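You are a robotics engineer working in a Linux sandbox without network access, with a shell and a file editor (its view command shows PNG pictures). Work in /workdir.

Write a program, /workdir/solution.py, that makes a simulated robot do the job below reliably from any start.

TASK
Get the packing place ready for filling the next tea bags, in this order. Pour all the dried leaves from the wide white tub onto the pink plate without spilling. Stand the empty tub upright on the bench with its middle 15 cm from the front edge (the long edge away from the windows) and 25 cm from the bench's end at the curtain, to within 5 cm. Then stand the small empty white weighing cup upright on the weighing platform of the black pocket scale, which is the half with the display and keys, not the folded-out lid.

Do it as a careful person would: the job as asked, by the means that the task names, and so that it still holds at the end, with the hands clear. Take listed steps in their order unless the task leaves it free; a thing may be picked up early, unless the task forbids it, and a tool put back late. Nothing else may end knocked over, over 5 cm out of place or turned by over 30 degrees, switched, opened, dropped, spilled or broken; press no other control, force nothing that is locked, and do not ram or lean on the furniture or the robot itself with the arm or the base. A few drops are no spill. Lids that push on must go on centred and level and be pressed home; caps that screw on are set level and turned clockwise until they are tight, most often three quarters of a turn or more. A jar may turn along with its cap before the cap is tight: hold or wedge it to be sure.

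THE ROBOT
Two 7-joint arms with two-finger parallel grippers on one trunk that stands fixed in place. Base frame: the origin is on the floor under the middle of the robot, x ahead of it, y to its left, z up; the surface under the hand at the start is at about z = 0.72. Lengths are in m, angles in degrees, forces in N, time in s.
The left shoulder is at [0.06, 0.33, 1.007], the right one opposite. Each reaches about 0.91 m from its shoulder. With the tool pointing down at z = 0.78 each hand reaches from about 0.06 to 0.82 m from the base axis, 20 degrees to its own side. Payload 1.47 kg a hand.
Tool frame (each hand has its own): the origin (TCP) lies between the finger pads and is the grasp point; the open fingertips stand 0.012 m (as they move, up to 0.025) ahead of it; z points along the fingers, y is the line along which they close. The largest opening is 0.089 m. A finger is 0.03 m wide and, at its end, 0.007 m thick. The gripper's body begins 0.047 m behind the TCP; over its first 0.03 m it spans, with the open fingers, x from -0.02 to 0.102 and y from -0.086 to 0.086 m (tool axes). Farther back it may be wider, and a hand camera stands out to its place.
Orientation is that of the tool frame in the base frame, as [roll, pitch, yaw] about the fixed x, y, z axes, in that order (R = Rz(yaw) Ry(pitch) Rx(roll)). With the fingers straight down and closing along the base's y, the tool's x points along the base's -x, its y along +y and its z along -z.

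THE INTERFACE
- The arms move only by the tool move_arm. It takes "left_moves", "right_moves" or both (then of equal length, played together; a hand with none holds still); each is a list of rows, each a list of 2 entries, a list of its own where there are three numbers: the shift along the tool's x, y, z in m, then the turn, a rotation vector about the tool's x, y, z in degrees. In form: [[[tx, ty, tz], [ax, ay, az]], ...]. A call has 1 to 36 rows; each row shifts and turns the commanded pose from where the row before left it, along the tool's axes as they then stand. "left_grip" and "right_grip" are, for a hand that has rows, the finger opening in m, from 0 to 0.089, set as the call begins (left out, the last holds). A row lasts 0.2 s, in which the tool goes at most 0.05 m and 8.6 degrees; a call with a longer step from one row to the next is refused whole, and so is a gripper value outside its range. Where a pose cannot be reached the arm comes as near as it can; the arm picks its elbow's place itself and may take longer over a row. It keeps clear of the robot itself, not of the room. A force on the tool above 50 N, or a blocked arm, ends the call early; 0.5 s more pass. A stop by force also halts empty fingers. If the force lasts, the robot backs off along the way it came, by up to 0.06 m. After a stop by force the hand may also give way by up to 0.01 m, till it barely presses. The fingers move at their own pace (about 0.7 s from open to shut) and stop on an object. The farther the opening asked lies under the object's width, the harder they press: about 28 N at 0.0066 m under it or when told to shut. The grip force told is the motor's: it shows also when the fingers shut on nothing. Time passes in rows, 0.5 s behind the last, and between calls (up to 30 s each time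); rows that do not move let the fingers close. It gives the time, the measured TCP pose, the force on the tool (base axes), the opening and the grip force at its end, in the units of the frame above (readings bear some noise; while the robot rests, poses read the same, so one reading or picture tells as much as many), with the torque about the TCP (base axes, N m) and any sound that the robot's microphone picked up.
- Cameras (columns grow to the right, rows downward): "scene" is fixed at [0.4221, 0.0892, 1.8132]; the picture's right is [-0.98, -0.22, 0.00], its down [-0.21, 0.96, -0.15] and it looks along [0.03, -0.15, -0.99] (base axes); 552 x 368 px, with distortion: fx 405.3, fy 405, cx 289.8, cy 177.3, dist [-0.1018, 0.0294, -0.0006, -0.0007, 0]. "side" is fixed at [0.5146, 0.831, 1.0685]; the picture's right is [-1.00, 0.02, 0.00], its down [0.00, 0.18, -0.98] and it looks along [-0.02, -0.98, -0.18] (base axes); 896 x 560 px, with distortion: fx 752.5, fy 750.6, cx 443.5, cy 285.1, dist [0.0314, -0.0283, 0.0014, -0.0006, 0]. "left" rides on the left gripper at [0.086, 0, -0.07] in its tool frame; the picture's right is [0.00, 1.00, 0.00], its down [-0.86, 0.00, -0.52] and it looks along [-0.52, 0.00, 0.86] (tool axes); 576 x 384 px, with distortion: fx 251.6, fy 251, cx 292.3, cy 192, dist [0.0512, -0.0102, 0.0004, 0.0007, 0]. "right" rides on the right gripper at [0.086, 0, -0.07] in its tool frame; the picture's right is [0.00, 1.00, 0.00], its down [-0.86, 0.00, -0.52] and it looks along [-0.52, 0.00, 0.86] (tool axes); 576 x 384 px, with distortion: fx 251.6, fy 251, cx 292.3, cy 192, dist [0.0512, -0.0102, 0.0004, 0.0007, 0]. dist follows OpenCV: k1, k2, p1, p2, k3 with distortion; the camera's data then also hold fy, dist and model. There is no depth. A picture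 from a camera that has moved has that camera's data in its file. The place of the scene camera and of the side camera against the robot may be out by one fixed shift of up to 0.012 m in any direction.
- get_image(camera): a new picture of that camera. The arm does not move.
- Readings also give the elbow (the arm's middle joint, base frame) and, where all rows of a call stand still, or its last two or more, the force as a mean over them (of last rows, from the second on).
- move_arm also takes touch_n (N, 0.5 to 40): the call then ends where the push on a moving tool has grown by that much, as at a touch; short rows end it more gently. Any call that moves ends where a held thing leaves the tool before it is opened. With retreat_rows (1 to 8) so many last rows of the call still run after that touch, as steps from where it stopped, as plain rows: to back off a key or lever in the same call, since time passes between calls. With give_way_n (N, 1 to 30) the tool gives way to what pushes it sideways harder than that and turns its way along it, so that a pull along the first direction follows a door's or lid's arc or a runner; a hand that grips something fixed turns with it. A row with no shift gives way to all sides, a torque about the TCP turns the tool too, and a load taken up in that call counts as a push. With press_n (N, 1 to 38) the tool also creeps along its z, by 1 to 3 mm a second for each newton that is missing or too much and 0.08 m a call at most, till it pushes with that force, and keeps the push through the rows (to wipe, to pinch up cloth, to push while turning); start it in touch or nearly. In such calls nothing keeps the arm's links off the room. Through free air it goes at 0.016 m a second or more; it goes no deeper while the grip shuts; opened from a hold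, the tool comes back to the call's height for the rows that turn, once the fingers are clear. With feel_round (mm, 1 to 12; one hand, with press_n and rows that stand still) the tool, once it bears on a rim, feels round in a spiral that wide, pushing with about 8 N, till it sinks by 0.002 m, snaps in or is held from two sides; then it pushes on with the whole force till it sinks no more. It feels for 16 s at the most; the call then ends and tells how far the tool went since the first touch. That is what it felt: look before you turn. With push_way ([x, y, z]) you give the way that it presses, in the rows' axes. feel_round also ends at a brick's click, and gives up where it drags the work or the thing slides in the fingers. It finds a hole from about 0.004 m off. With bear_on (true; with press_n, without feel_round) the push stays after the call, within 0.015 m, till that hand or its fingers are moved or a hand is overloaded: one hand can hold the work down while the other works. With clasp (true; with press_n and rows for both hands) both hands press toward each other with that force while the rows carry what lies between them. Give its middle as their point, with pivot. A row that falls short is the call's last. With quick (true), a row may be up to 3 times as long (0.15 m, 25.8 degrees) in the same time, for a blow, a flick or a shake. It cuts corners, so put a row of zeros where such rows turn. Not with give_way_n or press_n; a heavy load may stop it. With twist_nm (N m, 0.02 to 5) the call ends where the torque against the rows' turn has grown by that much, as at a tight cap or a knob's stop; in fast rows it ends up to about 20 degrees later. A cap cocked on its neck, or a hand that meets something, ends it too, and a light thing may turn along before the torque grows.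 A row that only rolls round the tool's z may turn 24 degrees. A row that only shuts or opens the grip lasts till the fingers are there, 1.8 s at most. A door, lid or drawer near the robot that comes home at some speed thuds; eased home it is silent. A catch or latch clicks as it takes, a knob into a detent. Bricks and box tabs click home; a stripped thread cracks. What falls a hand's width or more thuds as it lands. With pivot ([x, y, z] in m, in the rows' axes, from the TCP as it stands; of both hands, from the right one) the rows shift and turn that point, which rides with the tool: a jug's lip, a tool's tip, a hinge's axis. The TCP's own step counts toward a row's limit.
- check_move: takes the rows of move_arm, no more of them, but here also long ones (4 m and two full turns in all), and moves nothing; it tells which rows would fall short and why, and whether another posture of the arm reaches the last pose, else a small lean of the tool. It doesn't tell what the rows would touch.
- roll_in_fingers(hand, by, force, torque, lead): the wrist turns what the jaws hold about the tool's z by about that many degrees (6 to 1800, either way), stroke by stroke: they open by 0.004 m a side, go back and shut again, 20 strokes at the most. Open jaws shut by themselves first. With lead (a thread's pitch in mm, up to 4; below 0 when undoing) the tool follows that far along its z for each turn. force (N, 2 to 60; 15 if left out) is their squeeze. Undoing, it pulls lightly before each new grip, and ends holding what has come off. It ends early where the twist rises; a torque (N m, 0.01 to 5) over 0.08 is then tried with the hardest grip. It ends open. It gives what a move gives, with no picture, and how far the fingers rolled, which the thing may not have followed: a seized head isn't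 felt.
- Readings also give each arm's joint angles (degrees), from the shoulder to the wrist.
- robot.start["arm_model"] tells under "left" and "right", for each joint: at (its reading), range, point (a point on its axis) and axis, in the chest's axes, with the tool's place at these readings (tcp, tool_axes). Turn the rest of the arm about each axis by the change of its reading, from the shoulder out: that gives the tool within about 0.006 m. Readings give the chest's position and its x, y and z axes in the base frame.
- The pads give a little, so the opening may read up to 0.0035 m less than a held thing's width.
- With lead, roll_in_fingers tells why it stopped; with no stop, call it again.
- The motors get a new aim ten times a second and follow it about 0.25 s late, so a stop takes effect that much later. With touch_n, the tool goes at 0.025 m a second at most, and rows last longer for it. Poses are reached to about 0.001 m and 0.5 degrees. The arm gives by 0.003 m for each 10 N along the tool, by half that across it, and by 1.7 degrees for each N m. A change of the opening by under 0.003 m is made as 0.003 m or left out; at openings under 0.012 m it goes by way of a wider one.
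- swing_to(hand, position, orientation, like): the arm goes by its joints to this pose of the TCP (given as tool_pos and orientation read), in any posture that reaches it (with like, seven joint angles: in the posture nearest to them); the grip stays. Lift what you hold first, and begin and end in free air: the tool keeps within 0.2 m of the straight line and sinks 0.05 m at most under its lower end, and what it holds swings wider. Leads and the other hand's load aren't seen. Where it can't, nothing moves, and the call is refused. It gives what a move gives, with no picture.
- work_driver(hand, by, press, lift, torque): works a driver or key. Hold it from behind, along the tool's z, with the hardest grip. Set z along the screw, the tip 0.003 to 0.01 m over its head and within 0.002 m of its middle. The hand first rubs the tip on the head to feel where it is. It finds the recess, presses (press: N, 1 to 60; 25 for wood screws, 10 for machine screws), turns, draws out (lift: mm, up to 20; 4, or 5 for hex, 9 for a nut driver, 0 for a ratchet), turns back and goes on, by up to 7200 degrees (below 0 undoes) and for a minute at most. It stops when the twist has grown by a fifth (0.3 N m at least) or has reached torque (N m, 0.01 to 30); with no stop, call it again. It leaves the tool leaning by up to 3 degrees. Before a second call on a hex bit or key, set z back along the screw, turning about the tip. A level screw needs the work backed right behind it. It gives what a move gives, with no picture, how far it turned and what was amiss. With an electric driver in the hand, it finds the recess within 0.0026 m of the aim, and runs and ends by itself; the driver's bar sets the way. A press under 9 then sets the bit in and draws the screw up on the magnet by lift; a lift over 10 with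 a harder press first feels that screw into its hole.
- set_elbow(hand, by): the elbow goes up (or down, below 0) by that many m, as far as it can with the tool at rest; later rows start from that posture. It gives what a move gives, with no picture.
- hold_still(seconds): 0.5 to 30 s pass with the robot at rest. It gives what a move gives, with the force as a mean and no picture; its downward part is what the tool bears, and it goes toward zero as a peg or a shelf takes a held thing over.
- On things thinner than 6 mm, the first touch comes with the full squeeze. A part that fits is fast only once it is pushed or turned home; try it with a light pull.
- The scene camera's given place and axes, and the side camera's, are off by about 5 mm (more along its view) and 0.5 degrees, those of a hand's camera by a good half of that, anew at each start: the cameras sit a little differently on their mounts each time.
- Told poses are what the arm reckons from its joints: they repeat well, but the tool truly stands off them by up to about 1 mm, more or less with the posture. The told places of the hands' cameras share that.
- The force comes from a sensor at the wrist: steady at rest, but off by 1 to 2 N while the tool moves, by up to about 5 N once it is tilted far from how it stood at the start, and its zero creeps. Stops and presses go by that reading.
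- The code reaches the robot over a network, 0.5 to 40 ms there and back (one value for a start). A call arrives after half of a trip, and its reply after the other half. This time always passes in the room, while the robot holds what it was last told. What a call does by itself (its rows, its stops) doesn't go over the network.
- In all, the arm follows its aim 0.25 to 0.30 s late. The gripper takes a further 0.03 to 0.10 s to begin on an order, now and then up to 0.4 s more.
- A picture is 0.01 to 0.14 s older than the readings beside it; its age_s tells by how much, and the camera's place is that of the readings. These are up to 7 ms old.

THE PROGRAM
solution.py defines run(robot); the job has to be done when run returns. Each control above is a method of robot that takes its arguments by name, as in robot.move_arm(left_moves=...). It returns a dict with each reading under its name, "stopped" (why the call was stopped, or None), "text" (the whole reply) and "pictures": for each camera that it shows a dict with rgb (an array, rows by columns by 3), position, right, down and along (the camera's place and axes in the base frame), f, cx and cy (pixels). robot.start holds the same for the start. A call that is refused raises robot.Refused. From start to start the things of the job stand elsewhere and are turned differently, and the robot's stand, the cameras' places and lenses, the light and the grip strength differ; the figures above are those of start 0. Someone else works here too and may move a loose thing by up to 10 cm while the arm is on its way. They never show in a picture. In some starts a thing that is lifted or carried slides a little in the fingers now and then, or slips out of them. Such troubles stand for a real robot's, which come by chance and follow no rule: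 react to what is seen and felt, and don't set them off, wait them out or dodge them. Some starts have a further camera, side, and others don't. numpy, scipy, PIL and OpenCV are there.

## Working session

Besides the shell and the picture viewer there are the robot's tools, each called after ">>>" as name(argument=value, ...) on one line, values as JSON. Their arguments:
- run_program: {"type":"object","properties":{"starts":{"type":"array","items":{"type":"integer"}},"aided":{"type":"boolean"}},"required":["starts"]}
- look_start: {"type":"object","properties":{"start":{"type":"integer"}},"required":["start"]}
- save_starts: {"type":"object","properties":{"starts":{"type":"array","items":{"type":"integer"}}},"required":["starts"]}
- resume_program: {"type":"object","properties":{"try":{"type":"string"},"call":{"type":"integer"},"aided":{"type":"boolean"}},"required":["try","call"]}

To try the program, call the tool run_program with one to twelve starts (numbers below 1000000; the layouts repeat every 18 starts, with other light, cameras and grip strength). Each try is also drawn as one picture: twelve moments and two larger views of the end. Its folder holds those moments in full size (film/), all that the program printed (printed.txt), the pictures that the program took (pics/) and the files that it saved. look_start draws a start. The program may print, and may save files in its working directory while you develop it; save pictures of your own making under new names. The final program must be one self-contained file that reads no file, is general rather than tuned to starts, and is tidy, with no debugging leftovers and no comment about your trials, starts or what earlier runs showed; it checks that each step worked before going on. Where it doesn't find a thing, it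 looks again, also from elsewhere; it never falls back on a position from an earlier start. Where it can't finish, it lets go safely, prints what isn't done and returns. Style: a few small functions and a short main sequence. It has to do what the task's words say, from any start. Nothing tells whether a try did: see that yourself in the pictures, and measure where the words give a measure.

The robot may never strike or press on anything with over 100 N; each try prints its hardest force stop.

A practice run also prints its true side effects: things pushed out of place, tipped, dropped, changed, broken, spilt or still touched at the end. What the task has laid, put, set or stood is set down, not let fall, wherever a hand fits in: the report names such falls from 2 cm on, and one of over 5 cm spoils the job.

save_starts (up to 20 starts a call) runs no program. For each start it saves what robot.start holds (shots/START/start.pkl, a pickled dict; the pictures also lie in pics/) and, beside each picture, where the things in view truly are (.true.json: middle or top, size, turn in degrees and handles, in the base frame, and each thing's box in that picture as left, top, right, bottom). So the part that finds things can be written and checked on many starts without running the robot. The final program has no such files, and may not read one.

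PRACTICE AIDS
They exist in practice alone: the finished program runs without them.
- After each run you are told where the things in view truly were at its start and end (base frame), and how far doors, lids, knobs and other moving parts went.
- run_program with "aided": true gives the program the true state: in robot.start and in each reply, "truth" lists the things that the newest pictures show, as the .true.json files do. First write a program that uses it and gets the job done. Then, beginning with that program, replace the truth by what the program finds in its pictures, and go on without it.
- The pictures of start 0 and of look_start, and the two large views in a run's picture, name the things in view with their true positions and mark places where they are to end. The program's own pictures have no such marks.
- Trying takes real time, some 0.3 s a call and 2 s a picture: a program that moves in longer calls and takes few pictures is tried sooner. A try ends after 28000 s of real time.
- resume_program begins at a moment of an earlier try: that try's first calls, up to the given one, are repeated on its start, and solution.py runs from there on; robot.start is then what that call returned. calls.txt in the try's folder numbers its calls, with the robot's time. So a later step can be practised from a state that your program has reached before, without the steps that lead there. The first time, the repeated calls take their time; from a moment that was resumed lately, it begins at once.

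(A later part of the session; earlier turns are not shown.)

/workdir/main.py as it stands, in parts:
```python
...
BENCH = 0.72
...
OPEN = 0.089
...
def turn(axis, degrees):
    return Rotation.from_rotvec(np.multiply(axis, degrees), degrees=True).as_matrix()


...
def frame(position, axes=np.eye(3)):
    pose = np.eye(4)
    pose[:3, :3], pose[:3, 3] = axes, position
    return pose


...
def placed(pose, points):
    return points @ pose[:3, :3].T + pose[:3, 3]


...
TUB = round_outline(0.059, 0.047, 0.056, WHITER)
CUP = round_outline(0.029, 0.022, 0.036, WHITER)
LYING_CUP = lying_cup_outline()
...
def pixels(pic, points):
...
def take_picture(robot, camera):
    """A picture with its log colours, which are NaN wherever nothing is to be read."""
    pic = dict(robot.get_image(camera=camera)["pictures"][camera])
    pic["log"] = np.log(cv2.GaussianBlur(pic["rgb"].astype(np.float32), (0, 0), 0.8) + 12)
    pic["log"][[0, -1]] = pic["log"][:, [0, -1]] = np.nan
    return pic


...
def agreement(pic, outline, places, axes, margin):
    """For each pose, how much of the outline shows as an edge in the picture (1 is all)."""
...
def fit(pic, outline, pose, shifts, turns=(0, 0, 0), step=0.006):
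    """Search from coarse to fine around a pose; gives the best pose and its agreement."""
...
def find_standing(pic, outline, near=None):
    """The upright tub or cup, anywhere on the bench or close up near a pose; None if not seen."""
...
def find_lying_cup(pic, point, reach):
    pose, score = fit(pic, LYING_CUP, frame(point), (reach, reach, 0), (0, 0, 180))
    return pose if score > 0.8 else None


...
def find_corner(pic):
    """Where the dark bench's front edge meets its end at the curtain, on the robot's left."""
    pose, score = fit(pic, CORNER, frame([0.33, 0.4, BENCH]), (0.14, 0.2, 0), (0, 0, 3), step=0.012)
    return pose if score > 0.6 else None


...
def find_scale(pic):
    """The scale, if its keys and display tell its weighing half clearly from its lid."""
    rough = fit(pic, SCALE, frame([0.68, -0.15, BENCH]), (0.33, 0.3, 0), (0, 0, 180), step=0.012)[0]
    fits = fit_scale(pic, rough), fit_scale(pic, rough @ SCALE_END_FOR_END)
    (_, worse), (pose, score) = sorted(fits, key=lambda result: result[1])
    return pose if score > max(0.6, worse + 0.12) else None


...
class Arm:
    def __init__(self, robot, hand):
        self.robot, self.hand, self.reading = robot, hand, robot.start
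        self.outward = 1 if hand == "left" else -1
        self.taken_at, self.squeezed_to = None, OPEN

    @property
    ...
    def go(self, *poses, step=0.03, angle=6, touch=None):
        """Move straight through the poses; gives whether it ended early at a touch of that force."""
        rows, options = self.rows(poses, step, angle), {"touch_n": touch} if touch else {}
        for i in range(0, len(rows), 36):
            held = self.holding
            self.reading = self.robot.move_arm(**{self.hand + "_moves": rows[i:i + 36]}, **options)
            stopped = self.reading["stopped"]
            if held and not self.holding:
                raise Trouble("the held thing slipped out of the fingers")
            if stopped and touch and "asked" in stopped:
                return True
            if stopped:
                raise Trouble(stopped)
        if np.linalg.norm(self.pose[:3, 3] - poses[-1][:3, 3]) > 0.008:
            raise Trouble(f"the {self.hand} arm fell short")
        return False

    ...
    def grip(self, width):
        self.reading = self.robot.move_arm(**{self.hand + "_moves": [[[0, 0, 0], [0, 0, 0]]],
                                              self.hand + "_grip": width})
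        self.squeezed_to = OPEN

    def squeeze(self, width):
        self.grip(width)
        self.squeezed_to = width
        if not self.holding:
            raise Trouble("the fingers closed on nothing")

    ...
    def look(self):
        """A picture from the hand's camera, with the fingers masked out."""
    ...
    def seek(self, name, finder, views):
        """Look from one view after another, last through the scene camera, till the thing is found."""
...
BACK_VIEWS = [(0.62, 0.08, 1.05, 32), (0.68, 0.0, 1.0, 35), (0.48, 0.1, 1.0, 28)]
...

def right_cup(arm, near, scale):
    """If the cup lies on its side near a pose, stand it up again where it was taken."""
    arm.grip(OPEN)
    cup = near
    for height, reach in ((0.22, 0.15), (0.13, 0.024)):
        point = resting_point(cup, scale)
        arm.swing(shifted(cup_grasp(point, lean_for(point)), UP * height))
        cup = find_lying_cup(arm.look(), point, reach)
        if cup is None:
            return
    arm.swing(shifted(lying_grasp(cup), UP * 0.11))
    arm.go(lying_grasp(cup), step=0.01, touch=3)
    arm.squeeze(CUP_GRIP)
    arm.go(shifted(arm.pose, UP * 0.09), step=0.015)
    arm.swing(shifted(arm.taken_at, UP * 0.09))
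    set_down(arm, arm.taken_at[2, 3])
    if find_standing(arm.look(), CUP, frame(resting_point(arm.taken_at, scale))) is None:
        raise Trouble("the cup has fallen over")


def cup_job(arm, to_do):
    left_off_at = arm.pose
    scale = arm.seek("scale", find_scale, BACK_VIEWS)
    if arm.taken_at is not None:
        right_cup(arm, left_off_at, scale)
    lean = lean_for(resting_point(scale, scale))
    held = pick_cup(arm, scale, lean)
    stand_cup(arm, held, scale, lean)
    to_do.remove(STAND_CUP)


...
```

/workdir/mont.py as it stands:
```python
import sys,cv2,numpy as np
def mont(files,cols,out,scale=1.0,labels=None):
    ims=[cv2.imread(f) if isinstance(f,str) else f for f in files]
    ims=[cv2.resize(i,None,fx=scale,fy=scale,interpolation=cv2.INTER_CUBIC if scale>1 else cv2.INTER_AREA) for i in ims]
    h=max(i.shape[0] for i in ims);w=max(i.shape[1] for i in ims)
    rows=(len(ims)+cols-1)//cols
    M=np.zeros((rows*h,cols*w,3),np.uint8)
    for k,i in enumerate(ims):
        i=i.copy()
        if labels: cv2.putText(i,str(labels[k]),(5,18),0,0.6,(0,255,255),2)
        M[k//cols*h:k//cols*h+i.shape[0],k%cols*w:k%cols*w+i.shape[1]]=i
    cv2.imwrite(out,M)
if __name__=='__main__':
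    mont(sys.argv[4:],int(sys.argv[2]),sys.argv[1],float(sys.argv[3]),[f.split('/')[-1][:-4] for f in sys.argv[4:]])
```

```bash
cd /workdir && P=runs/034_start4021/pics; python3 mont.py v/a.png 3 0.75 $P/059_right.png $P/062_right.png $P/067_right.png $P/071_right.png $P/074_right.png $P/089_right.png $P/101_right.png $P/108_right.png $P/189_right.png; cat $P/071_right.json | head -30 | tr -d '\n '
```

```text
{"position":[0.6276,-0.1828,1.0767],"right":[-0.5744,-0.8186,-0.0005],"down":[-0.8167,0.5731,-0.0674],"along":[0.0555,-0.0383,-0.9978],"f":251.6,"cx":292.3,"cy":192.0,"fy":251.0,"dist":[0.0512,-0.0102,0.0004,0.0007,0],"model":"radial","age_s":0.033}
```

View /workdir/v/a.png

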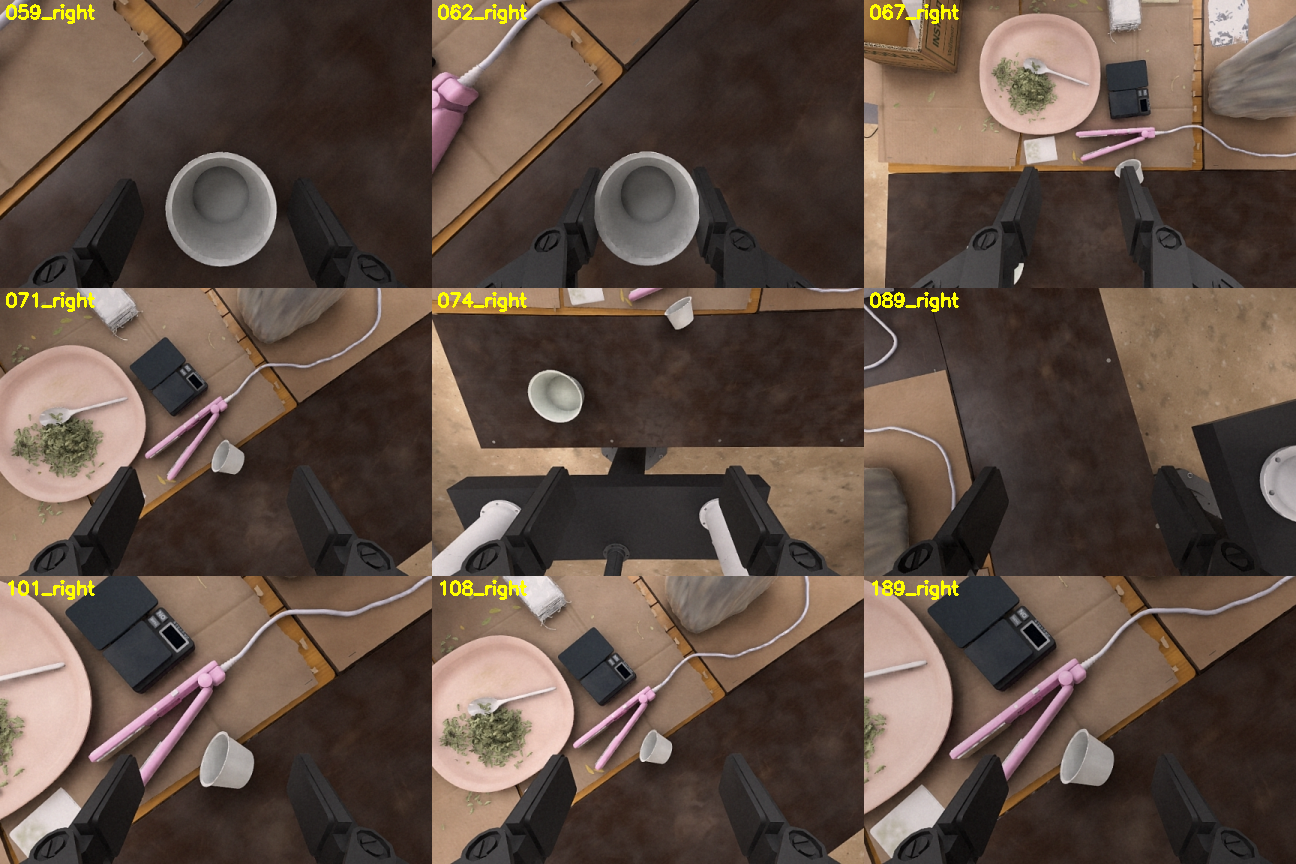

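```bash
cd /workdir && cat > ly.py <<'EOF'
import sys,json,cv2,numpy as np
from main import *
def load(f):
    j=json.load(open(f[:-4]+'.json')); pic={k:(np.array(v) if isinstance(v,list) else v) for k,v in j.items()}
    pic['rgb']=cv2.imread(f)[...,::-1].copy()
    class R:
        def get_image(s,camera): return {'pictures':{camera:pic}}
    return take_picture(R(),'x')
def draw(pic,outline,pose,z=4,r=45):
    c=pixels(pic,pose[:3,3]); im=cv2.resize(pic['rgb'][...,::-1],None,fx=z,fy=z,interpolation=cv2.INTER_CUBIC)
    for p in pixels(pic,placed(pose,outline.top)): cv2.circle(im,tuple(int(v*z+z//2) for v in p),2,(0,0,255),-1)
    for p in pixels(pic,placed(pose,outline.foot)): cv2.circle(im,tuple(int(v*z+z//2) for v in p),2,(0,255,0),-1)
    im=cv2.copyMakeBorder(im,r*z,r*z,r*z,r*z,0)
    return im[c[1]*z:(c[1]+2*r)*z,c[0]*z:(c[0]+2*r)*z]
if __name__=='__main__':
    from mont import mont
    ims=[]
    for n in ('071','108','101','189'):
        pic=load('runs/034_start4021/pics/%s_right.png'%n)
        pose,s=fit(pic,LYING_CUP,frame([0.58,-0.2,BENCH]),(0.15,0.15,0),(0,0,180)); print(n,pose[:3,3].round(3),round(np.degrees(np.arctan2(pose[1,0],pose[0,0]))),round(s,2)); ims.append(draw(pic,LYING_CUP,pose))
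        pose,s=fit(pic,CUP,frame([0.58,-0.2,BENCH]),(0.12,0.12,0.012)); print('  standing',pose[:3,3].round(3),round(s,2))
    mont(ims,4,'v/a.png',0.85)
EOF
python3 ly.py
```

```text
071 [ 0.611 -0.174  0.72 ] 33 0.68
  standing [ 0.597 -0.18   0.704] 0.68
108 [ 0.612 -0.174  0.72 ] 33 0.72
  standing [ 0.598 -0.182  0.7  ] 0.67
101 [ 0.612 -0.174  0.72 ] 33 0.71
  standing [ 0.596 -0.18   0.696] 0.75
189 [ 0.611 -0.174  0.72 ] 33 0.67
  standing [ 0.596 -0.18   0.698] 0.71
```

View /workdir/v/a.png

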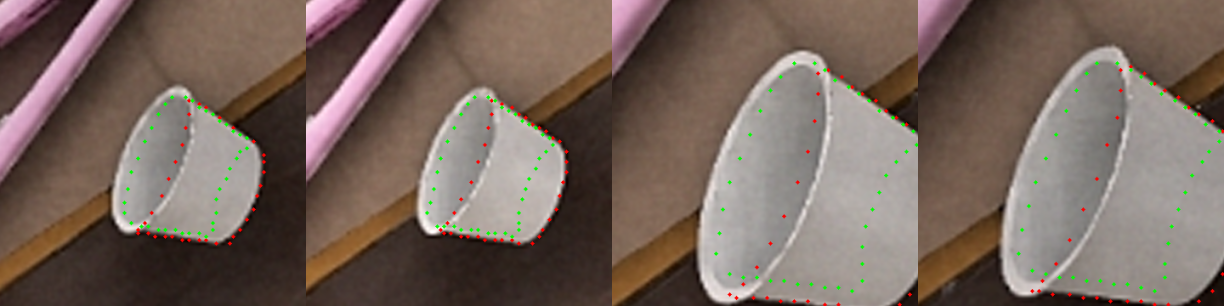

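```bash
cd /workdir && cat > ly2.py <<'EOF'
import glob,pickle,numpy as np
from ly import *
from multiprocessing import Pool
def both(pic,point,reach):
    flat,s0=fit(pic,LYING_CUP,frame(point),(reach,reach,0),(0,0,180))
    res=[(fit(pic,LYING_CUP,flat@frame([0,0,0],turn([0,1,0],p)),(0.006,0.006,0.006),(0,0,8)),p) for p in (-18,-9,0,9,18)]
    (pose,s),p=max(res,key=lambda r:r[0][1])
    return flat,s0,pose,s,p
def job(f):
    out=[]
    for i,l in enumerate(pickle.load(open(f,'rb'))):
        if l['cam']!='right' or 'weighing cup' not in l['truth']: continue
        t=l['truth']['weighing cup'];c=np.array(t['centre'])
        h=l['pose'][2,3]-c[2]
        if l['width']<0.08 or h<0.07 or h>0.27: continue
        if not('right_cup' in l['tag'] or 'close_in' in l['tag']): continue
        pt=np.array([c[0]+0.01,c[1]-0.01,BENCH])
        flat,s0,pose,s,p=both(l['pic'],pt,0.15 if h>0.18 else 0.024)
        out.append((t.get('tilt'),f.split('/')[1],i,round(h,2),c,round(s0,2),round(s,2),p,(pose[:3,3]-flat[:3,3]).round(3),'right_cup' in l['tag']))
    return out
if __name__=='__main__':
    for n in ('071','108','101','189'):
        pic=load('runs/034_start4021/pics/%s_right.png'%n)
        flat,s0,pose,s,p=both(pic,[0.58,-0.2,BENCH],0.15);print(n,round(s0,2),round(s,2),p,flat[:3,3].round(3),pose[:3,3].round(3))
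    R=sum(Pool(4).map(job,sorted(glob.glob('runs/0[12]*/log.pkl'))),[])
    up=[r for r in R if r[0]<10]
    print('standing',len(up),'flat max',sorted(r[5] for r in up)[-8:],'pitched max',sorted(r[6] for r in up)[-8:])
    for r in R:
        if r[0]>=10 or r[9]: print(*r)
EOF
time python3 ly2.py
```

```text
071 0.68 0.98 -9 [ 0.611 -0.174  0.72 ] [ 0.616 -0.171  0.729]
108 0.72 0.98 -9 [ 0.612 -0.174  0.72 ] [ 0.616 -0.172  0.728]
101 0.71 0.98 -9 [ 0.612 -0.174  0.72 ] [ 0.617 -0.172  0.729]
189 0.67 0.98 -18 [ 0.611 -0.174  0.72 ] [ 0.618 -0.171  0.725]multiprocessing.pool.RemoteTraceback: 
"""
Traceback (most recent call last):
  File "/workdir/ly2.py", line 18, in job
    flat,s0,pose,s,p=both(l['pic'],pt,0.15 if h>0.18 else 0.024)
                     ~~~~^^^^^^^^^^^^^^^^^^^^^^^^^^^^^^^^^^^^^^^
  File "/workdir/ly2.py", line 5, in both
    flat,s0=fit(pic,LYING_CUP,frame(point),(reach,reach,0),(0,0,180))
            ~~~^^^^^^^^^^^^^^^^^^^^^^^^^^^^^^^^^^^^^^^^^^^^^^^^^^^^^^
  File "/workdir/main.py", line 164, in fit
    best = agreement(pic, outline, places, axes, max(0.8 * step, 0.001)).argmax()
           ~~~~~~~~~^^^^^^^^^^^^^^^^^^^^^^^^^^^^^^^^^^^^^^^^^^^^^^^^^^^^
  File "/workdir/main.py", line 151, in agreement
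    contrast = np.tanh(((colours(pic, edge - out) - colours(pic, edge + out)) * outline.tint).sum(-1))
                         ~~~~~~~^^^^^^^^^^^^^^^^^
  File "/workdir/main.py", line 139, in colours
    rows, columns, _ = pic["log"].shape
                       ~~~^^^^^^^
KeyError: 'log'
"""

The above exception was the direct cause of the following exception:

Traceback (most recent call last):
  File "/workdir/ly2.py", line 25, in <module>
    R=sum(Pool(4).map(job,sorted(glob.glob('runs/0[12]*/log.pkl'))),[])
          ~~~~~~~~~~~^^^^^^^^^^^^^^^^^^^^^^^^^^^^^^^^^^^^^^^^^^^^^^
KeyError: 'log'

real	0m7.738s
user	0m6.082s
sys	0m2.014s
```

```bash
cd /workdir && sed -i "s/if l\['cam'\]!='right' or/if 'log' not in l['pic'] or l['cam']!='right' or/" ly2.py && time python3 ly2.py 2>&1 | cut -c1-170
```

```text
071 0.68 0.98 -9 [ 0.611 -0.174  0.72 ] [ 0.616 -0.171  0.729]
108 0.72 0.98 -9 [ 0.612 -0.174  0.72 ] [ 0.616 -0.172  0.728]
101 0.71 0.98 -9 [ 0.612 -0.174  0.72 ] [ 0.617 -0.172  0.729]
189 0.67 0.98 -18 [ 0.611 -0.174  0.72 ] [ 0.618 -0.171  0.725]
standing 0 flat max [] pitched max []
real	0m7.867s
user	0m6.067s
sys	0m1.905s
```

```bash
cd /workdir && ls runs/*/log.pkl | cut -c6-8 | uniq -c | tr '\n' ' '; python3 - <<'EOF'
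import pickle
for l in pickle.load(open('runs/027_start2024/log.pkl','rb')):
    print(l['cam'],l['tag'],list(l['pic'].keys())[-3:],l['width'],l['truth'].get('weighing cup'))
EOF
sed -n 1,200p runs/020_start225/solution.py | grep -n "dev drop" ; grep -n -B12 -A6 "dev drop" runs/020_start225/solution.py | tail -40
```

```text
      1 004       6 005       3 012      12 013       7 015      12 016       8 017       2 018       6 019       7 020       8 023       6 027       1 030 left seek>look ['model', 'age_s', 'rgb'] 0.0887 {'name': 'weighing cup', 'centre': [0.254, -0.13, 0.738], 'size': [0.058, 0.058, 0.036], 'yaw': 89.0, 'tilt': 0, 'foot_top_z': [0.72, 0.756]}
left seek>look ['model', 'age_s', 'rgb'] 0.0887 {'name': 'weighing cup', 'centre': [0.254, -0.13, 0.738], 'size': [0.058, 0.058, 0.036], 'yaw': 89.0, 'tilt': 0, 'foot_top_z': [0.72, 0.756]}
left pick_tub>seek>look ['model', 'age_s', 'rgb'] 0.0887 {'name': 'weighing cup', 'centre': [0.254, -0.13, 0.738], 'size': [0.058, 0.058, 0.036], 'yaw': 89.0, 'tilt': 0, 'foot_top_z': [0.72, 0.756]}
left pick_tub>close_in>look ['model', 'age_s', 'rgb'] 0.0453 {'name': 'weighing cup', 'centre': [0.254, -0.13, 0.738], 'size': [0.058, 0.058, 0.036], 'yaw': 89.0, 'tilt': 0, 'foot_top_z': [0.72, 0.756]}
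left pick_tub>close_in>look ['model', 'age_s', 'rgb'] 0.0453 {'name': 'weighing cup', 'centre': [0.254, -0.13, 0.738], 'size': [0.058, 0.058, 0.036], 'yaw': 89.0, 'tilt': 0, 'foot_top_z': [0.72, 0.756]}
left pick_tub>close_in>look ['model', 'age_s', 'rgb'] 0.0453 {'name': 'weighing cup', 'centre': [0.254, -0.13, 0.738], 'size': [0.058, 0.058, 0.036], 'yaw': 89.0, 'tilt': 0, 'foot_top_z': [0.72, 0.756]}
left pick_tub>lift>see_held>look ['model', 'age_s', 'rgb'] 0.0068 {'name': 'weighing cup', 'centre': [0.254, -0.13, 0.738], 'size': [0.058, 0.058, 0.036], 'yaw': 89.0, 'tilt': 0, 'foot_top_z': [0.72, 0.756]}
left pour>see_held>look ['model', 'age_s', 'rgb'] 0.0059 {'name': 'weighing cup', 'centre': [0.254, -0.13, 0.738], 'size': [0.058, 0.058, 0.036], 'yaw': 89.0, 'tilt': 0, 'foot_top_z': [0.72, 0.756]}
left pour>see_held>look ['model', 'age_s', 'rgb'] 0.0053 {'name': 'weighing cup', 'centre': [0.254, -0.13, 0.738], 'size': [0.058, 0.058, 0.036], 'yaw': 89.0, 'tilt': 0, 'foot_top_z': [0.72, 0.756]}
left stand_tub>look ['model', 'age_s', 'rgb'] 0.0347 {'name': 'weighing cup', 'centre': [0.254, -0.13, 0.738], 'size': [0.058, 0.058, 0.036], 'yaw': 89.0, 'tilt': 0, 'foot_top_z': [0.72, 0.756]}
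right seek>look ['model', 'age_s', 'rgb'] 0.0887 {'name': 'weighing cup', 'centre': [0.254, -0.13, 0.738], 'size': [0.058, 0.058, 0.036], 'yaw': 89.0, 'tilt': 0, 'foot_top_z': [0.72, 0.756]}
right pick_cup>seek>look ['model', 'age_s', 'rgb'] 0.0887 {'name': 'weighing cup', 'centre': [0.254, -0.13, 0.738], 'size': [0.058, 0.058, 0.036], 'yaw': 89.0, 'tilt': 0, 'foot_top_z': [0.72, 0.756]}
right pick_cup>close_in>look ['model', 'age_s', 'rgb'] 0.0887 {'name': 'weighing cup', 'centre': [0.254, -0.13, 0.738], 'size': [0.058, 0.058, 0.036], 'yaw': 89.0, 'tilt': 0, 'foot_top_z': [0.72, 0.756]}
right pick_cup>close_in>look ['model', 'age_s', 'rgb'] 0.0887 {'name': 'weighing cup', 'centre': [0.294, -0.071, 0.738], 'size': [0.058, 0.058, 0.036], 'yaw': 94.0, 'tilt': 0, 'foot_top_z': [0.72, 0.756]}
right seek>look ['model', 'age_s', 'rgb'] 0.0887 {'name': 'weighing cup', 'centre': [0.31, -0.047, 0.738], 'size': [0.058, 0.058, 0.036], 'yaw': 94.0, 'tilt': 0, 'foot_top_z': [0.72, 0.756]}
right pick_cup>seek>look ['model', 'age_s', 'rgb'] 0.0887 {'name': 'weighing cup', 'centre': [0.31, -0.047, 0.738], 'size': [0.058, 0.058, 0.036], 'yaw': 94.0, 'tilt': 0, 'foot_top_z': [0.72, 0.756]}
right pick_cup>close_in>look ['model', 'age_s', 'rgb'] 0.0887 {'name': 'weighing cup', 'centre': [0.31, -0.047, 0.738], 'size': [0.058, 0.058, 0.036], 'yaw': 94.0, 'tilt': 0, 'foot_top_z': [0.72, 0.756]}
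right pick_cup>close_in>look ['model', 'age_s', 'rgb'] 0.0887 {'name': 'weighing cup', 'centre': [0.31, -0.047, 0.738], 'size': [0.058, 0.058, 0.036], 'yaw': 94.0, 'tilt': 0, 'foot_top_z': [0.72, 0.756]}
right pick_cup>close_in>look ['model', 'age_s', 'rgb'] 0.0887 {'name': 'weighing cup', 'centre': [0.31, -0.047, 0.738], 'size': [0.058, 0.058, 0.036], 'yaw': 94.0, 'tilt': 0, 'foot_top_z': [0.72, 0.756]}
right pick_cup>lift>see_held>look ['model', 'age_s', 'rgb'] 0.0549 {'name': 'weighing cup', 'centre': [0.309, -0.049, 0.782], 'size': [0.058, 0.058, 0.036], 'yaw': 95.0, 'tilt': 0, 'foot_top_z': [0.764, 0.8]}
right seek>look ['model', 'age_s', 'rgb'] 0.0496 {'name': 'weighing cup', 'centre': [0.472, -0.07, 0.744], 'size': [0.058, 0.058, 0.036], 'yaw': 54.0, 'tilt': 77, 'foot_top_z': [0.701, 0.788]}
right right_cup>look ['model', 'age_s', 'rgb'] 0.0883 {'name': 'weighing cup', 'centre': [0.472, -0.07, 0.744], 'size': [0.058, 0.058, 0.036], 'yaw': 54.0, 'tilt': 77, 'foot_top_z': [0.701, 0.788]}
right right_cup>look ['model', 'age_s', 'rgb'] 0.0883 {'name': 'weighing cup', 'centre': [0.472, -0.07, 0.744], 'size': [0.058, 0.058, 0.036], 'yaw': 54.0, 'tilt': 77, 'foot_top_z': [0.701, 0.788]}
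right right_cup>look ['model', 'age_s', 'rgb'] 0.0853 {'name': 'weighing cup', 'centre': [0.299, -0.041, 0.738], 'size': [0.058, 0.058, 0.036], 'yaw': -65.0, 'tilt': 0, 'foot_top_z': [0.72, 0.756]}
right pick_cup>seek>look ['model', 'age_s', 'rgb'] 0.0853 {'name': 'weighing cup', 'centre': [0.299, -0.041, 0.738], 'size': [0.058, 0.058, 0.036], 'yaw': -65.0, 'tilt': 0, 'foot_top_z': [0.72, 0.756]}
right pick_cup>close_in>look ['model', 'age_s', 'rgb'] 0.0887 {'name': 'weighing cup', 'centre': [0.299, -0.041, 0.738], 'size': [0.058, 0.058, 0.036], 'yaw': -65.0, 'tilt': 0, 'foot_top_z': [0.72, 0.756]}
right pick_cup>close_in>look ['model', 'age_s', 'rgb'] 0.0887 {'name': 'weighing cup', 'centre': [0.299, -0.041, 0.738], 'size': [0.058, 0.058, 0.036], 'yaw': -65.0, 'tilt': 0, 'foot_top_z': [0.72, 0.756]}
right pick_cup>close_in>look ['model', 'age_s', 'rgb'] 0.0887 {'name': 'weighing cup', 'centre': [0.299, -0.041, 0.738], 'size': [0.058, 0.058, 0.036], 'yaw': -65.0, 'tilt': 0, 'foot_top_z': [0.72, 0.756]}
right pick_cup>lift>see_held>look ['model', 'age_s', 'rgb'] 0.0552 {'name': 'weighing cup', 'centre': [0.297, -0.043, 0.783], 'size': [0.058, 0.058, 0.036], 'yaw': -65.0, 'tilt': 0, 'foot_top_z': [0.765, 0.801]}
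right stand_cup>see_held>look ['model', 'age_s', 'rgb'] 0.0552 {'name': 'weighing cup', 'centre': [0.664, -0.145, 0.785], 'size': [0.058, 0.058, 0.036], 'yaw': -65.0, 'tilt': 1, 'foot_top_z': [0.767, 0.803]}
right stand_cup>see_held>look ['model', 'age_s', 'rgb'] 0.0552 {'name': 'weighing cup', 'centre': [0.701, -0.172, 0.782], 'size': [0.058, 0.058, 0.036], 'yaw': -65.0, 'tilt': 0, 'foot_top_z': [0.764, 0.8]}
right stand_cup>look ['model', 'age_s', 'rgb'] 0.0853 {'name': 'weighing cup', 'centre': [0.753, -0.204, 0.758], 'size': [0.058, 0.058, 0.036], 'yaw': -65.0, 'tilt': 0, 'foot_top_z': [0.74, 0.776]}
672-    base = cup_grasp(np.array([p[0], p[1], BENCH + 0.045]), lean)
673-    arm.go(base); b0 = _rng.uniform(-150, 100)
674-    for _ in range(2000):
675-        az = _rng.uniform(0, 360); R = turn(heading(az), _rng.uniform(68, 85)) @ turn(UP, _rng.uniform(-100, 130)) @ base[:3, :3]
676-        T = frame(base[:3, 3], R)
677-        body = placed(T, np.array([[x, y, -0.047] for x in (-0.02, 0.102) for y in (-0.086, 0.086)]))
678-        if 0.3 < stretch('right', T) < 0.63 and R[2, 2] < -0.35 and body[:, 2].min() > BENCH + 0.03 and placed(T, np.array([0, 0, -0.25]))[1] > -0.3: break
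679-    arm.go(shifted(base, UP * 0.08))
680-    with suppress(Trouble): arm.swing(shifted(T, UP * 0.08)); arm.go(T)
681-    arm.grip(OPEN)
682-    with suppress(Trouble): arm.go(shifted(arm.pose, UP * 0.08))
683-    _OUT.append('   DROPPED u %.2f az %.0f' % (u, az))
684:    raise Trouble('dev drop')
```

```bash
cd /workdir && python3 - <<'EOF'
s=open('ly2.py').read()
s=s.replace("if 'log' not in l['pic'] or l['cam']","if l['cam']")
s=s.replace("        pt=np.array","        l['pic']=relook(l)\n        pt=np.array")
s=s.replace("def job(f):",'''def relook(l):
    class R:
        start={l['cam']+'_orientation':Rotation.from_matrix(l['pose'][:3,:3]).as_euler('xyz',degrees=True),l['cam']+'_tool_pos':l['pose'][:3,3],l['cam']+'_gripper_width':l['width']}
        def get_image(s,camera): return {'pictures':{camera:l['pic']}}
    return Arm(R(),l['cam']).look()
def job(f):''')
open('ly2.py','w').write(s)
EOF
time python3 ly2.py 2>&1 | cut -c1-150
```

```text
071 0.68 0.98 -9 [ 0.611 -0.174  0.72 ] [ 0.616 -0.171  0.729]
108 0.72 0.98 -9 [ 0.612 -0.174  0.72 ] [ 0.616 -0.172  0.728]
101 0.71 0.98 -9 [ 0.612 -0.174  0.72 ] [ 0.617 -0.172  0.729]
189 0.67 0.98 -18 [ 0.611 -0.174  0.72 ] [ 0.618 -0.171  0.725]
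standing 121 flat max [np.float64(0.43), np.float64(0.44), np.float64(0.44), np.float64(0.46), np.float64(0.47), np.float64(0.51), np.float64(0.55), n
0 019_start218 6 0.15 [ 0.583 -0.21   0.741] 0.41 0.48 -18 [-0.004 -0.004 -0.006] True
0 019_start219 6 0.15 [ 0.331 -0.163  0.738] 0.31 0.72 18 [-0.008 -0.005  0.02 ] True
0 019_start220 6 0.15 [ 0.487 -0.084  0.738] 0.33 0.66 18 [-0.004 -0.008  0.018] True
0 019_start220 7 0.12 [ 0.487 -0.084  0.738] 0.0 0.0 -18 [-0.02 -0.02 -0.02] True
77 019_start221 9 0.14 [ 0.75  -0.157  0.747] 0.96 0.96 0 [ 0.001 -0.001  0.007] True
77 019_start221 10 0.11 [ 0.75  -0.157  0.747] 0.41 0.84 -9 [-0.004  0.011  0.014] True
78 019_start222 6 0.15 [ 0.358 -0.071  0.744] 1.0 1.0 0 [ 0.003 -0.001  0.006] True
78 019_start222 7 0.12 [ 0.358 -0.071  0.744] 0.91 0.92 -9 [-0.004  0.002  0.005] True
0 019_start222 8 0.09 [ 0.324 -0.085  0.738] 0.39 0.55 18 [ 0.008 -0.     0.018] True
0 019_start223 6 0.15 [ 0.547 -0.231  0.738] 0.24 0.62 18 [0.005 0.009 0.017] True
77 020_start225 7 0.23 [ 0.413 -0.278  0.744] 1.0 1.0 0 [ 0.    -0.     0.008] True
77 020_start225 8 0.14 [ 0.413 -0.278  0.744] 1.0 1.0 -9 [ 0.002 -0.001 -0.005] True
0 020_start225 9 0.1 [ 0.337 -0.325  0.738] 0.28 0.57 18 [-0.011 -0.002  0.017] True
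0 020_start225 16 0.23 [ 0.34  -0.327  0.738] 0.29 0.55 -18 [0.01  0.006 0.015] True
77 020_start225 23 0.23 [ 0.416 -0.29   0.744] 1.0 1.0 0 [0.001 0.    0.005] True
77 020_start225 24 0.14 [ 0.416 -0.29   0.744] 1.0 1.0 0 [0.001 0.    0.006] True
0 020_start225 26 0.23 [ 0.435 -0.284  0.738] 0.31 0.6 18 [-0.011  0.006  0.008] True
72 020_start226 7 0.22 [ 0.844 -0.297  0.746] 0.72 0.89 -9 [ 0.004 -0.001  0.007] True
72 020_start226 14 0.22 [ 0.844 -0.297  0.746] 0.27 0.39 0 [-0.014  0.     0.015] True
72 020_start226 21 0.22 [ 0.844 -0.297  0.746] 0.32 0.34 0 [-0.006  0.001  0.007] True
72 020_start226 28 0.22 [ 0.844 -0.297  0.746] 0.37 0.37 0 [ 0.  0. -0.] True
78 020_start227 7 0.23 [ 0.513 -0.082  0.744] 1.0 1.0 0 [ 0.003 -0.     0.008] True
78 020_start227 8 0.14 [ 0.513 -0.082  0.744] 0.99 0.99 0 [0.    0.    0.006] True
0 020_start227 9 0.09 [ 0.304 -0.188  0.738] 0.28 0.61 18 [-0.004 -0.011  0.019] True
77 020_start228 7 0.22 [0.604 0.04  0.748] 0.94 0.95 -9 [-0.001  0.002  0.013] True
77 020_start228 8 0.13 [0.604 0.04  0.748] 0.89 0.91 -9 [-0.001  0.003  0.005] True
0 020_start228 9 0.1 [0.529 0.028 0.738] 0.35 0.61 18 [-0.004  0.009  0.02 ] True
77 020_start229 7 0.23 [ 0.445 -0.078  0.744] 1.0 1.0 0 [-0.001 -0.     0.007] True
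77 020_start229 8 0.14 [ 0.445 -0.078  0.744] 1.0 1.0 0 [ 0.001 -0.001  0.004] True
0 020_start229 9 0.09 [ 0.383 -0.098  0.738] 0.24 0.68 9 [-0.008 -0.001  0.02 ] True
9 020_start230 7 0.23 [ 0.603 -0.309  0.741] 0.56 0.58 0 [-0.001 -0.006  0.009] True
79 020_start231 7 0.22 [ 0.592 -0.238  0.748] 0.97 0.97 0 [0. 0. 0.] True
79 020_start231 8 0.13 [ 0.592 -0.238  0.748] 0.87 0.97 9 [ 0.005  0.008 -0.016] True
0 020_start231 9 0.09 [ 0.487 -0.419  0.738] 0.27 0.68 9 [0.    0.005 0.02 ] True
77 023_start2024 17 0.23 [ 0.395 -0.117  0.744] 1.0 1.0 0 [ 0.002 -0.001  0.006] True
77 023_start2024 18 0.14 [ 0.395 -0.117  0.744] 1.0 1.0 0 [0.001 0.    0.004] True
0 023_start2024 19 0.09 [ 0.248 -0.113  0.738] 0.24 0.58 9 [ 0.006 -0.005  0.019] True
0 023_start225 17 0.23 [ 0.47  -0.183  0.738] 0.37 0.66 18 [ 0.008 -0.006  0.02 ] True
0 023_start5 20 0.21 [ 0.857 -0.235  0.758] 0.47 0.53 -18 [ 0.001 -0.013 -0.006] True
77 027_start2024 21 0.23 [ 0.472 -0.07   0.744] 1.0 1.0 0 [ 0.002 -0.001  0.006] True
77 027_start2024 22 0.14 [ 0.472 -0.07   0.744] 1.0 1.0 0 [0.    0.    0.003] True
0 027_start2024 23 0.09 [ 0.299 -0.041  0.738] 0.2 0.57 -18 [-0.008 -0.009  0.02 ] True
8 027_start2025 17 0.23 [ 0.551 -0.112  0.74 ] 0.43 0.49 -18 [ 0.004 -0.008  0.011] True
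0 027_start225 16 0.23 [ 0.336 -0.325  0.738] 0.51 0.57 -18 [-0.012  0.002 -0.004] True
real	0m54.335s
user	1m15.629s
sys	0m10.792s
```

```bash
cd /workdir && python3 - <<'EOF'
s=open('main.py').read()
def rep(a,b):
    global s
    assert s.count(a)==1,a
    s=s.replace(a,b)
rep('''    pose, score = fit(pic, LYING_CUP, frame(point), (reach, reach, 0), (0, 0, 180))
    return pose if score > 0.8 else None
''','''    """The cup on its side, flat or with one end propped up; None if not seen."""
    pose = fit(pic, LYING_CUP, frame(point), (reach, reach, 0), (0, 0, 180))[0]
    propped = [pose @ frame([0, 0, 0], turn([0, 1, 0], by)) for by in (-18, -9, 0, 9)]
    score = max(fit(pic, LYING_CUP, near, (0.006, 0.006, 0.006), (0, 0, 8))[1] for near in propped)
    return pose if score > 0.8 else None
''')
rep('''        self.taken_at, self.squeezed_to = None, OPEN
''','''        self.taken_at, self.last_held_at, self.squeezed_to = None, None, OPEN
''')
rep('''            stopped = self.reading["stopped"]
            if held and not self.holding:
''','''            stopped = self.reading["stopped"]
            if held:
                self.last_held_at = self.pose
            if held and not self.holding:
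''')
rep('''        self.squeezed_to = width
''','''        self.squeezed_to, self.last_held_at = width, self.pose
''')
rep('''def right_cup(arm, near, scale):
    """If the cup lies on its side near a pose, stand it up again where it was taken."""
    arm.grip(OPEN)
    cup = near
    for height, reach in ((0.22, 0.15), (0.13, 0.024)):
''','''def right_cup(arm, scale):
    """If the cup lies on its side near where it was last held, stand it up where it was taken."""
    arm.grip(OPEN)
    cup = arm.last_held_at
    for height, reach in ((0.22, 0.2), (0.13, 0.024)):
''')
rep('''    left_off_at = arm.pose
    scale = arm.seek("scale", find_scale, BACK_VIEWS)
    if arm.taken_at is not None:
        right_cup(arm, left_off_at, scale)
''','''    scale = arm.seek("scale", find_scale, BACK_VIEWS)
    if arm.last_held_at is not None:
        right_cup(arm, scale)
''')
open('main.py','w').write(s)
EOF
cat > ly3.py <<'EOF'
import time
from ly2 import *
import main
def job(f):
    out=[]
    for i,l in enumerate(pickle.load(open(f,'rb'))):
        if l['cam']!='right' or 'weighing cup' not in l['truth']: continue
        t=l['truth']['weighing cup'];c=np.array(t['centre']);h=l['pose'][2,3]-c[2]
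        if l['width']<0.08 or h<0.07 or h>0.27: continue
        if not('right_cup' in l['tag'] or 'close_in' in l['tag']): continue
        pic=relook(l);reach=0.2 if h>0.18 else 0.024
        pt=np.array([*(l['pose'][:2,3] if h>0.18 else c[:2]),BENCH]); t0=time.time()
        pose=fit(pic,LYING_CUP,frame(pt),(reach,reach,0),(0,0,180))[0]
        s=max(fit(pic,LYING_CUP,pose@frame([0,0,0],turn([0,1,0],b)),(0.006,)*3,(0,0,8))[1] for b in (-18,-9,0,9))
        out.append((t['tilt'],f.split('/')[1],i,round(float(h),2),round(float(s),2),round(float(np.linalg.norm(pose[:2,3]-c[:2])),3),round(time.time()-t0,1)))
    return out
if __name__=='__main__':
    R=sum(Pool(4).map(job,sorted(glob.glob('runs/0[123]*/log.pkl'))),[])
    print(sorted([r for r in R if r[0]<15],key=lambda r:-r[4])[:6])
    print([(r[4],r[5]) for r in R if r[0]>=15]); print(max(r[6] for r in R))
EOF
python3 ly3.py; sed -n 655,700p runs/020_start225/solution.py
```

```text
Still running in the background as job /tmp/bash_jobs.1000/7950961f0265 (pid 6702).
```

```bash
cd /workdir && cat /tmp/bash_jobs.1000/7950961f0265/stdout /tmp/bash_jobs.1000/7950961f0265/stderr; nproc; free -m; ps aux --sort=-%mem | head -8 | cut -c1-160; cat /sys/fs/cgroup/memory.max 2>/dev/null
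```

```text
2
               total        used        free      shared  buff/cache   available
Mem:            3984         437        3630          13          81        3546
Swap:              0           0           0
USER       PID %CPU %MEM    VSZ   RSS TTY      STAT START   TIME COMMAND
root         1  0.3  0.3  65780 13600 ?        S<Ll 04:27   0:59 /process_api --firecracker-init --addr 0.0.0.0:2024 --max-ws-buffer-size 32768 --block-local-co
```

```bash
cd /workdir && kill -- -$(cat /tmp/bash_jobs.1000/7950961f0265/pid); sleep 1; cat > mem.py <<'EOF'
import tracemalloc,time
from ly import *
pic=load('runs/034_start4021/pics/071_right.png')
def m(n,f):
    tracemalloc.start();t=time.time();r=f();print(n,tracemalloc.get_traced_memory()[1]>>20,'MB',round(time.time()-t,1),'s',None if r is None else (r[0][:3,3].round(3),r[1]) if isinstance(r,tuple) else r[:3,3].round(3));tracemalloc.stop()
m('lying .15',lambda:fit(pic,LYING_CUP,frame([0.58,-0.2,BENCH]),(0.15,0.15,0),(0,0,180)))
m('lying .2',lambda:fit(pic,LYING_CUP,frame([0.58,-0.2,BENCH]),(0.2,0.2,0),(0,0,180)))
m('stand',lambda:find_standing(pic,CUP))
m('stand near',lambda:find_standing(pic,CUP,frame([0.58,-0.2,BENCH])))
m('scale',lambda:find_scale(pic))
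m('corner',lambda:find_corner(pic))
m('held',lambda:fit(pic,TUB,frame([0.58,-0.2,BENCH]),(0.012,)*3,(12,12,0)))
EOF
python3 mem.py
```

```text
lying .15 1015 MB 1.9 s (array([ 0.611, -0.174,  0.72 ]), np.float64(0.6847128667544464))
lying .2 1859 MB 2.6 s (array([ 0.611, -0.174,  0.72 ]), np.float64(0.6847128667544464))
stand 210 MB 0.2 s None
stand near 74 MB 0.1 s None
scale 914 MB 1.2 s [ 0.755 -0.169  0.723]
corner 23 MB 0.0 s None
held 148 MB 0.7 s (array([ 0.593, -0.211,  0.743]), np.float64(0.16856992887474007))
```

```bash
cd /workdir && python3 - <<'EOF'
s=open('main.py').read()
a='''        best = agreement(pic, outline, places, axes, max(0.8 * step, 0.001)).argmax()
'''
b='''        batches = [slice(i, i + 2000) for i in range(0, len(grid), 2000)]
        margin = max(0.8 * step, 0.001)
        best = np.hstack([agreement(pic, outline, places[b], axes[b], margin) for b in batches]).argmax()
'''
assert s.count(a)==1
open('main.py','w').write(s.replace(a,b))
EOF
python3 mem.py; sed -i 's/Pool(4)/Pool(2)/' ly3.py; timeout 400 python3 ly3.py; sed -n 655,700p runs/020_start225/solution.py
```

```text
lying .15 34 MB 0.9 s (array([ 0.611, -0.174,  0.72 ]), np.float64(0.6847128667544464))
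lying .2 51 MB 1.6 s (array([ 0.611, -0.174,  0.72 ]), np.float64(0.6847128667544464))
stand 20 MB 0.2 s None
stand near 18 MB 0.1 s None
scale 32 MB 1.0 s [ 0.755 -0.169  0.723]
corner 17 MB 0.0 s None
held 19 MB 0.5 s (array([ 0.593, -0.211,  0.743]), np.float64(0.16856992887474007))
[(0, '013_start107', 12, 0.1, 0.77, 0.016, 0.3), (0, '015_start107', 12, 0.1, 0.72, 0.015, 0.3), (0, '017_start213', 12, 0.1, 0.71, 0.002, 0.3), (0, '013_start100', 12, 0.1, 0.68, 0.006, 0.3), (0, '013_start103', 12, 0.1, 0.68, 0.014, 0.3), (0, '013_start105', 12, 0.1, 0.68, 0.002, 0.3)]
[(0.96, 0.021), (0.85, 0.01), (1.0, 0.017), (0.92, 0.017), (1.0, 0.022), (1.0, 0.021), (1.0, 0.021), (1.0, 0.021), (0.9, 0.016), (0.56, 0.626), (0.53, 0.62), (0.58, 0.624), (1.0, 0.018), (0.99, 0.017), (0.95, 0.017), (0.91, 0.014), (1.0, 0.017), (1.0, 0.018), (0.97, 0.018), (0.97, 0.018), (1.0, 0.015), (1.0, 0.015), (1.0, 0.016), (1.0, 0.017)]
1.9
    except Exception:
        _OUT.append(_tb.format_exc()); raise
    finally:
        for l in _LOG: l['pic'] = {k: v for k, v in l['pic'].items()}
        _pk.dump(_LOG, open('log.pkl', 'wb')); open('out.txt', 'w').write('\n'.join(_OUT) + '\n')

# ================= development only: skip the tub and tip the cup out of the hand once
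_rng = np.random.default_rng()
_stand_cup, _dropped = stand_cup, []
def tub_job(arm, to_do):
    to_do.remove(POUR); to_do.remove(STAND_TUB)
def stand_cup(arm, held, scale, lean):
    if _dropped: return _stand_cup(arm, held, scale, lean)
    _dropped.append(1)
    goal = cup_grasp(resting_point(scale, scale) + UP * 0.03 - 0.06 * heading(APPROACH), lean)
    u = _rng.uniform(0.1, 0.9)
    p = arm.pose[:3, 3] * (1 - u) + goal[:3, 3] * u
    base = cup_grasp(np.array([p[0], p[1], BENCH + 0.045]), lean)
    arm.go(base); b0 = _rng.uniform(-150, 100)
    for _ in range(2000):
        az = _rng.uniform(0, 360); R = turn(heading(az), _rng.uniform(68, 85)) @ turn(UP, _rng.uniform(-100, 130)) @ base[:3, :3]
        T = frame(base[:3, 3], R)
        body = placed(T, np.array([[x, y, -0.047] for x in (-0.02, 0.102) for y in (-0.086, 0.086)]))
        if 0.3 < stretch('right', T) < 0.63 and R[2, 2] < -0.35 and body[:, 2].min() > BENCH + 0.03 and placed(T, np.array([0, 0, -0.25]))[1] > -0.3: break
    arm.go(shifted(base, UP * 0.08))
    with suppress(Trouble): arm.swing(shifted(T, UP * 0.08)); arm.go(T)
    arm.grip(OPEN)
    with suppress(Trouble): arm.go(shifted(arm.pose, UP * 0.08))
    _OUT.append('   DROPPED u %.2f az %.0f' % (u, az))
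    raise Trouble('dev drop')
```

```bash
cd /workdir && sed -n '/development only: skip the tub/,$p' runs/020_start225/solution.py | sed 's/u = _rng.uniform(0.1, 0.9)/u = _rng.uniform(0.3, 0.85)/' > devdrop.py && cat main.py harness.py devdrop.py > solution.py && python3 -c "import solution" && cat rep.py | head -30
```

```text
import sys,glob,pickle,re,numpy as np
np.set_printoptions(suppress=True)
c=lambda t:np.array(t.get('centre',t.get('top')))
for d in sorted(glob.glob('runs/%s*'%sys.argv[1]),key=lambda d:int(d.split('start')[1])):
    try:L=pickle.load(open(d+'/log.pkl','rb'))
    except Exception: print(d,'no log');continue
    out=open(d+'/out.txt').read();T=L[-1]['truth'];s=d[5:]+' L%d'%(int(d.split('start')[1])%18)
    if 'leaf tub' in T:
        b=c(T['packing bench']);s+=' tub%s cup%s'%(np.round((c(T['leaf tub'])-b-[-0.205,0.41,0])[:2]*1000).astype(int),np.round((c(T['weighing cup'])-c(T['scale platform']))*1000).astype(int))
        for n,cam,tags in(('leaf tub','left',('pick_tub>see_held','pour>see_held')),('weighing cup','right',('pick_cup>see_held','stand_cup>see_held'))):
            h=[np.linalg.inv(l['pose'])[:3]@np.r_[c(l['truth'][n]),1] for l in L if 'see_held' in l['tag'] and l['cam']==cam]
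            if h: s+=' slide %d'%max(np.linalg.norm(x-h[0])*1000 for x in h)
    best={}
    for l in L:
        for n in {f[0] for f in l['fits']}:
            k=n+('h' if 'see_held' in l['tag'] and n!='SCALE' else '');best[k]=min(best.get(k,1),max(f[2] for f in l['fits'] if f[0]==n))
    s+=' '+' '.join('%s%.2f'%(k[:2]+k[-1].islower()*'h',v) for k,v in sorted(best.items()))
    print(s,'t%d'%L[-1]['t'])
    for l in out.split('\n'):
        if 'TROUBLE' in l or 'REFUSED' in l or 'Error' in l: print('     ',l[:170])
```

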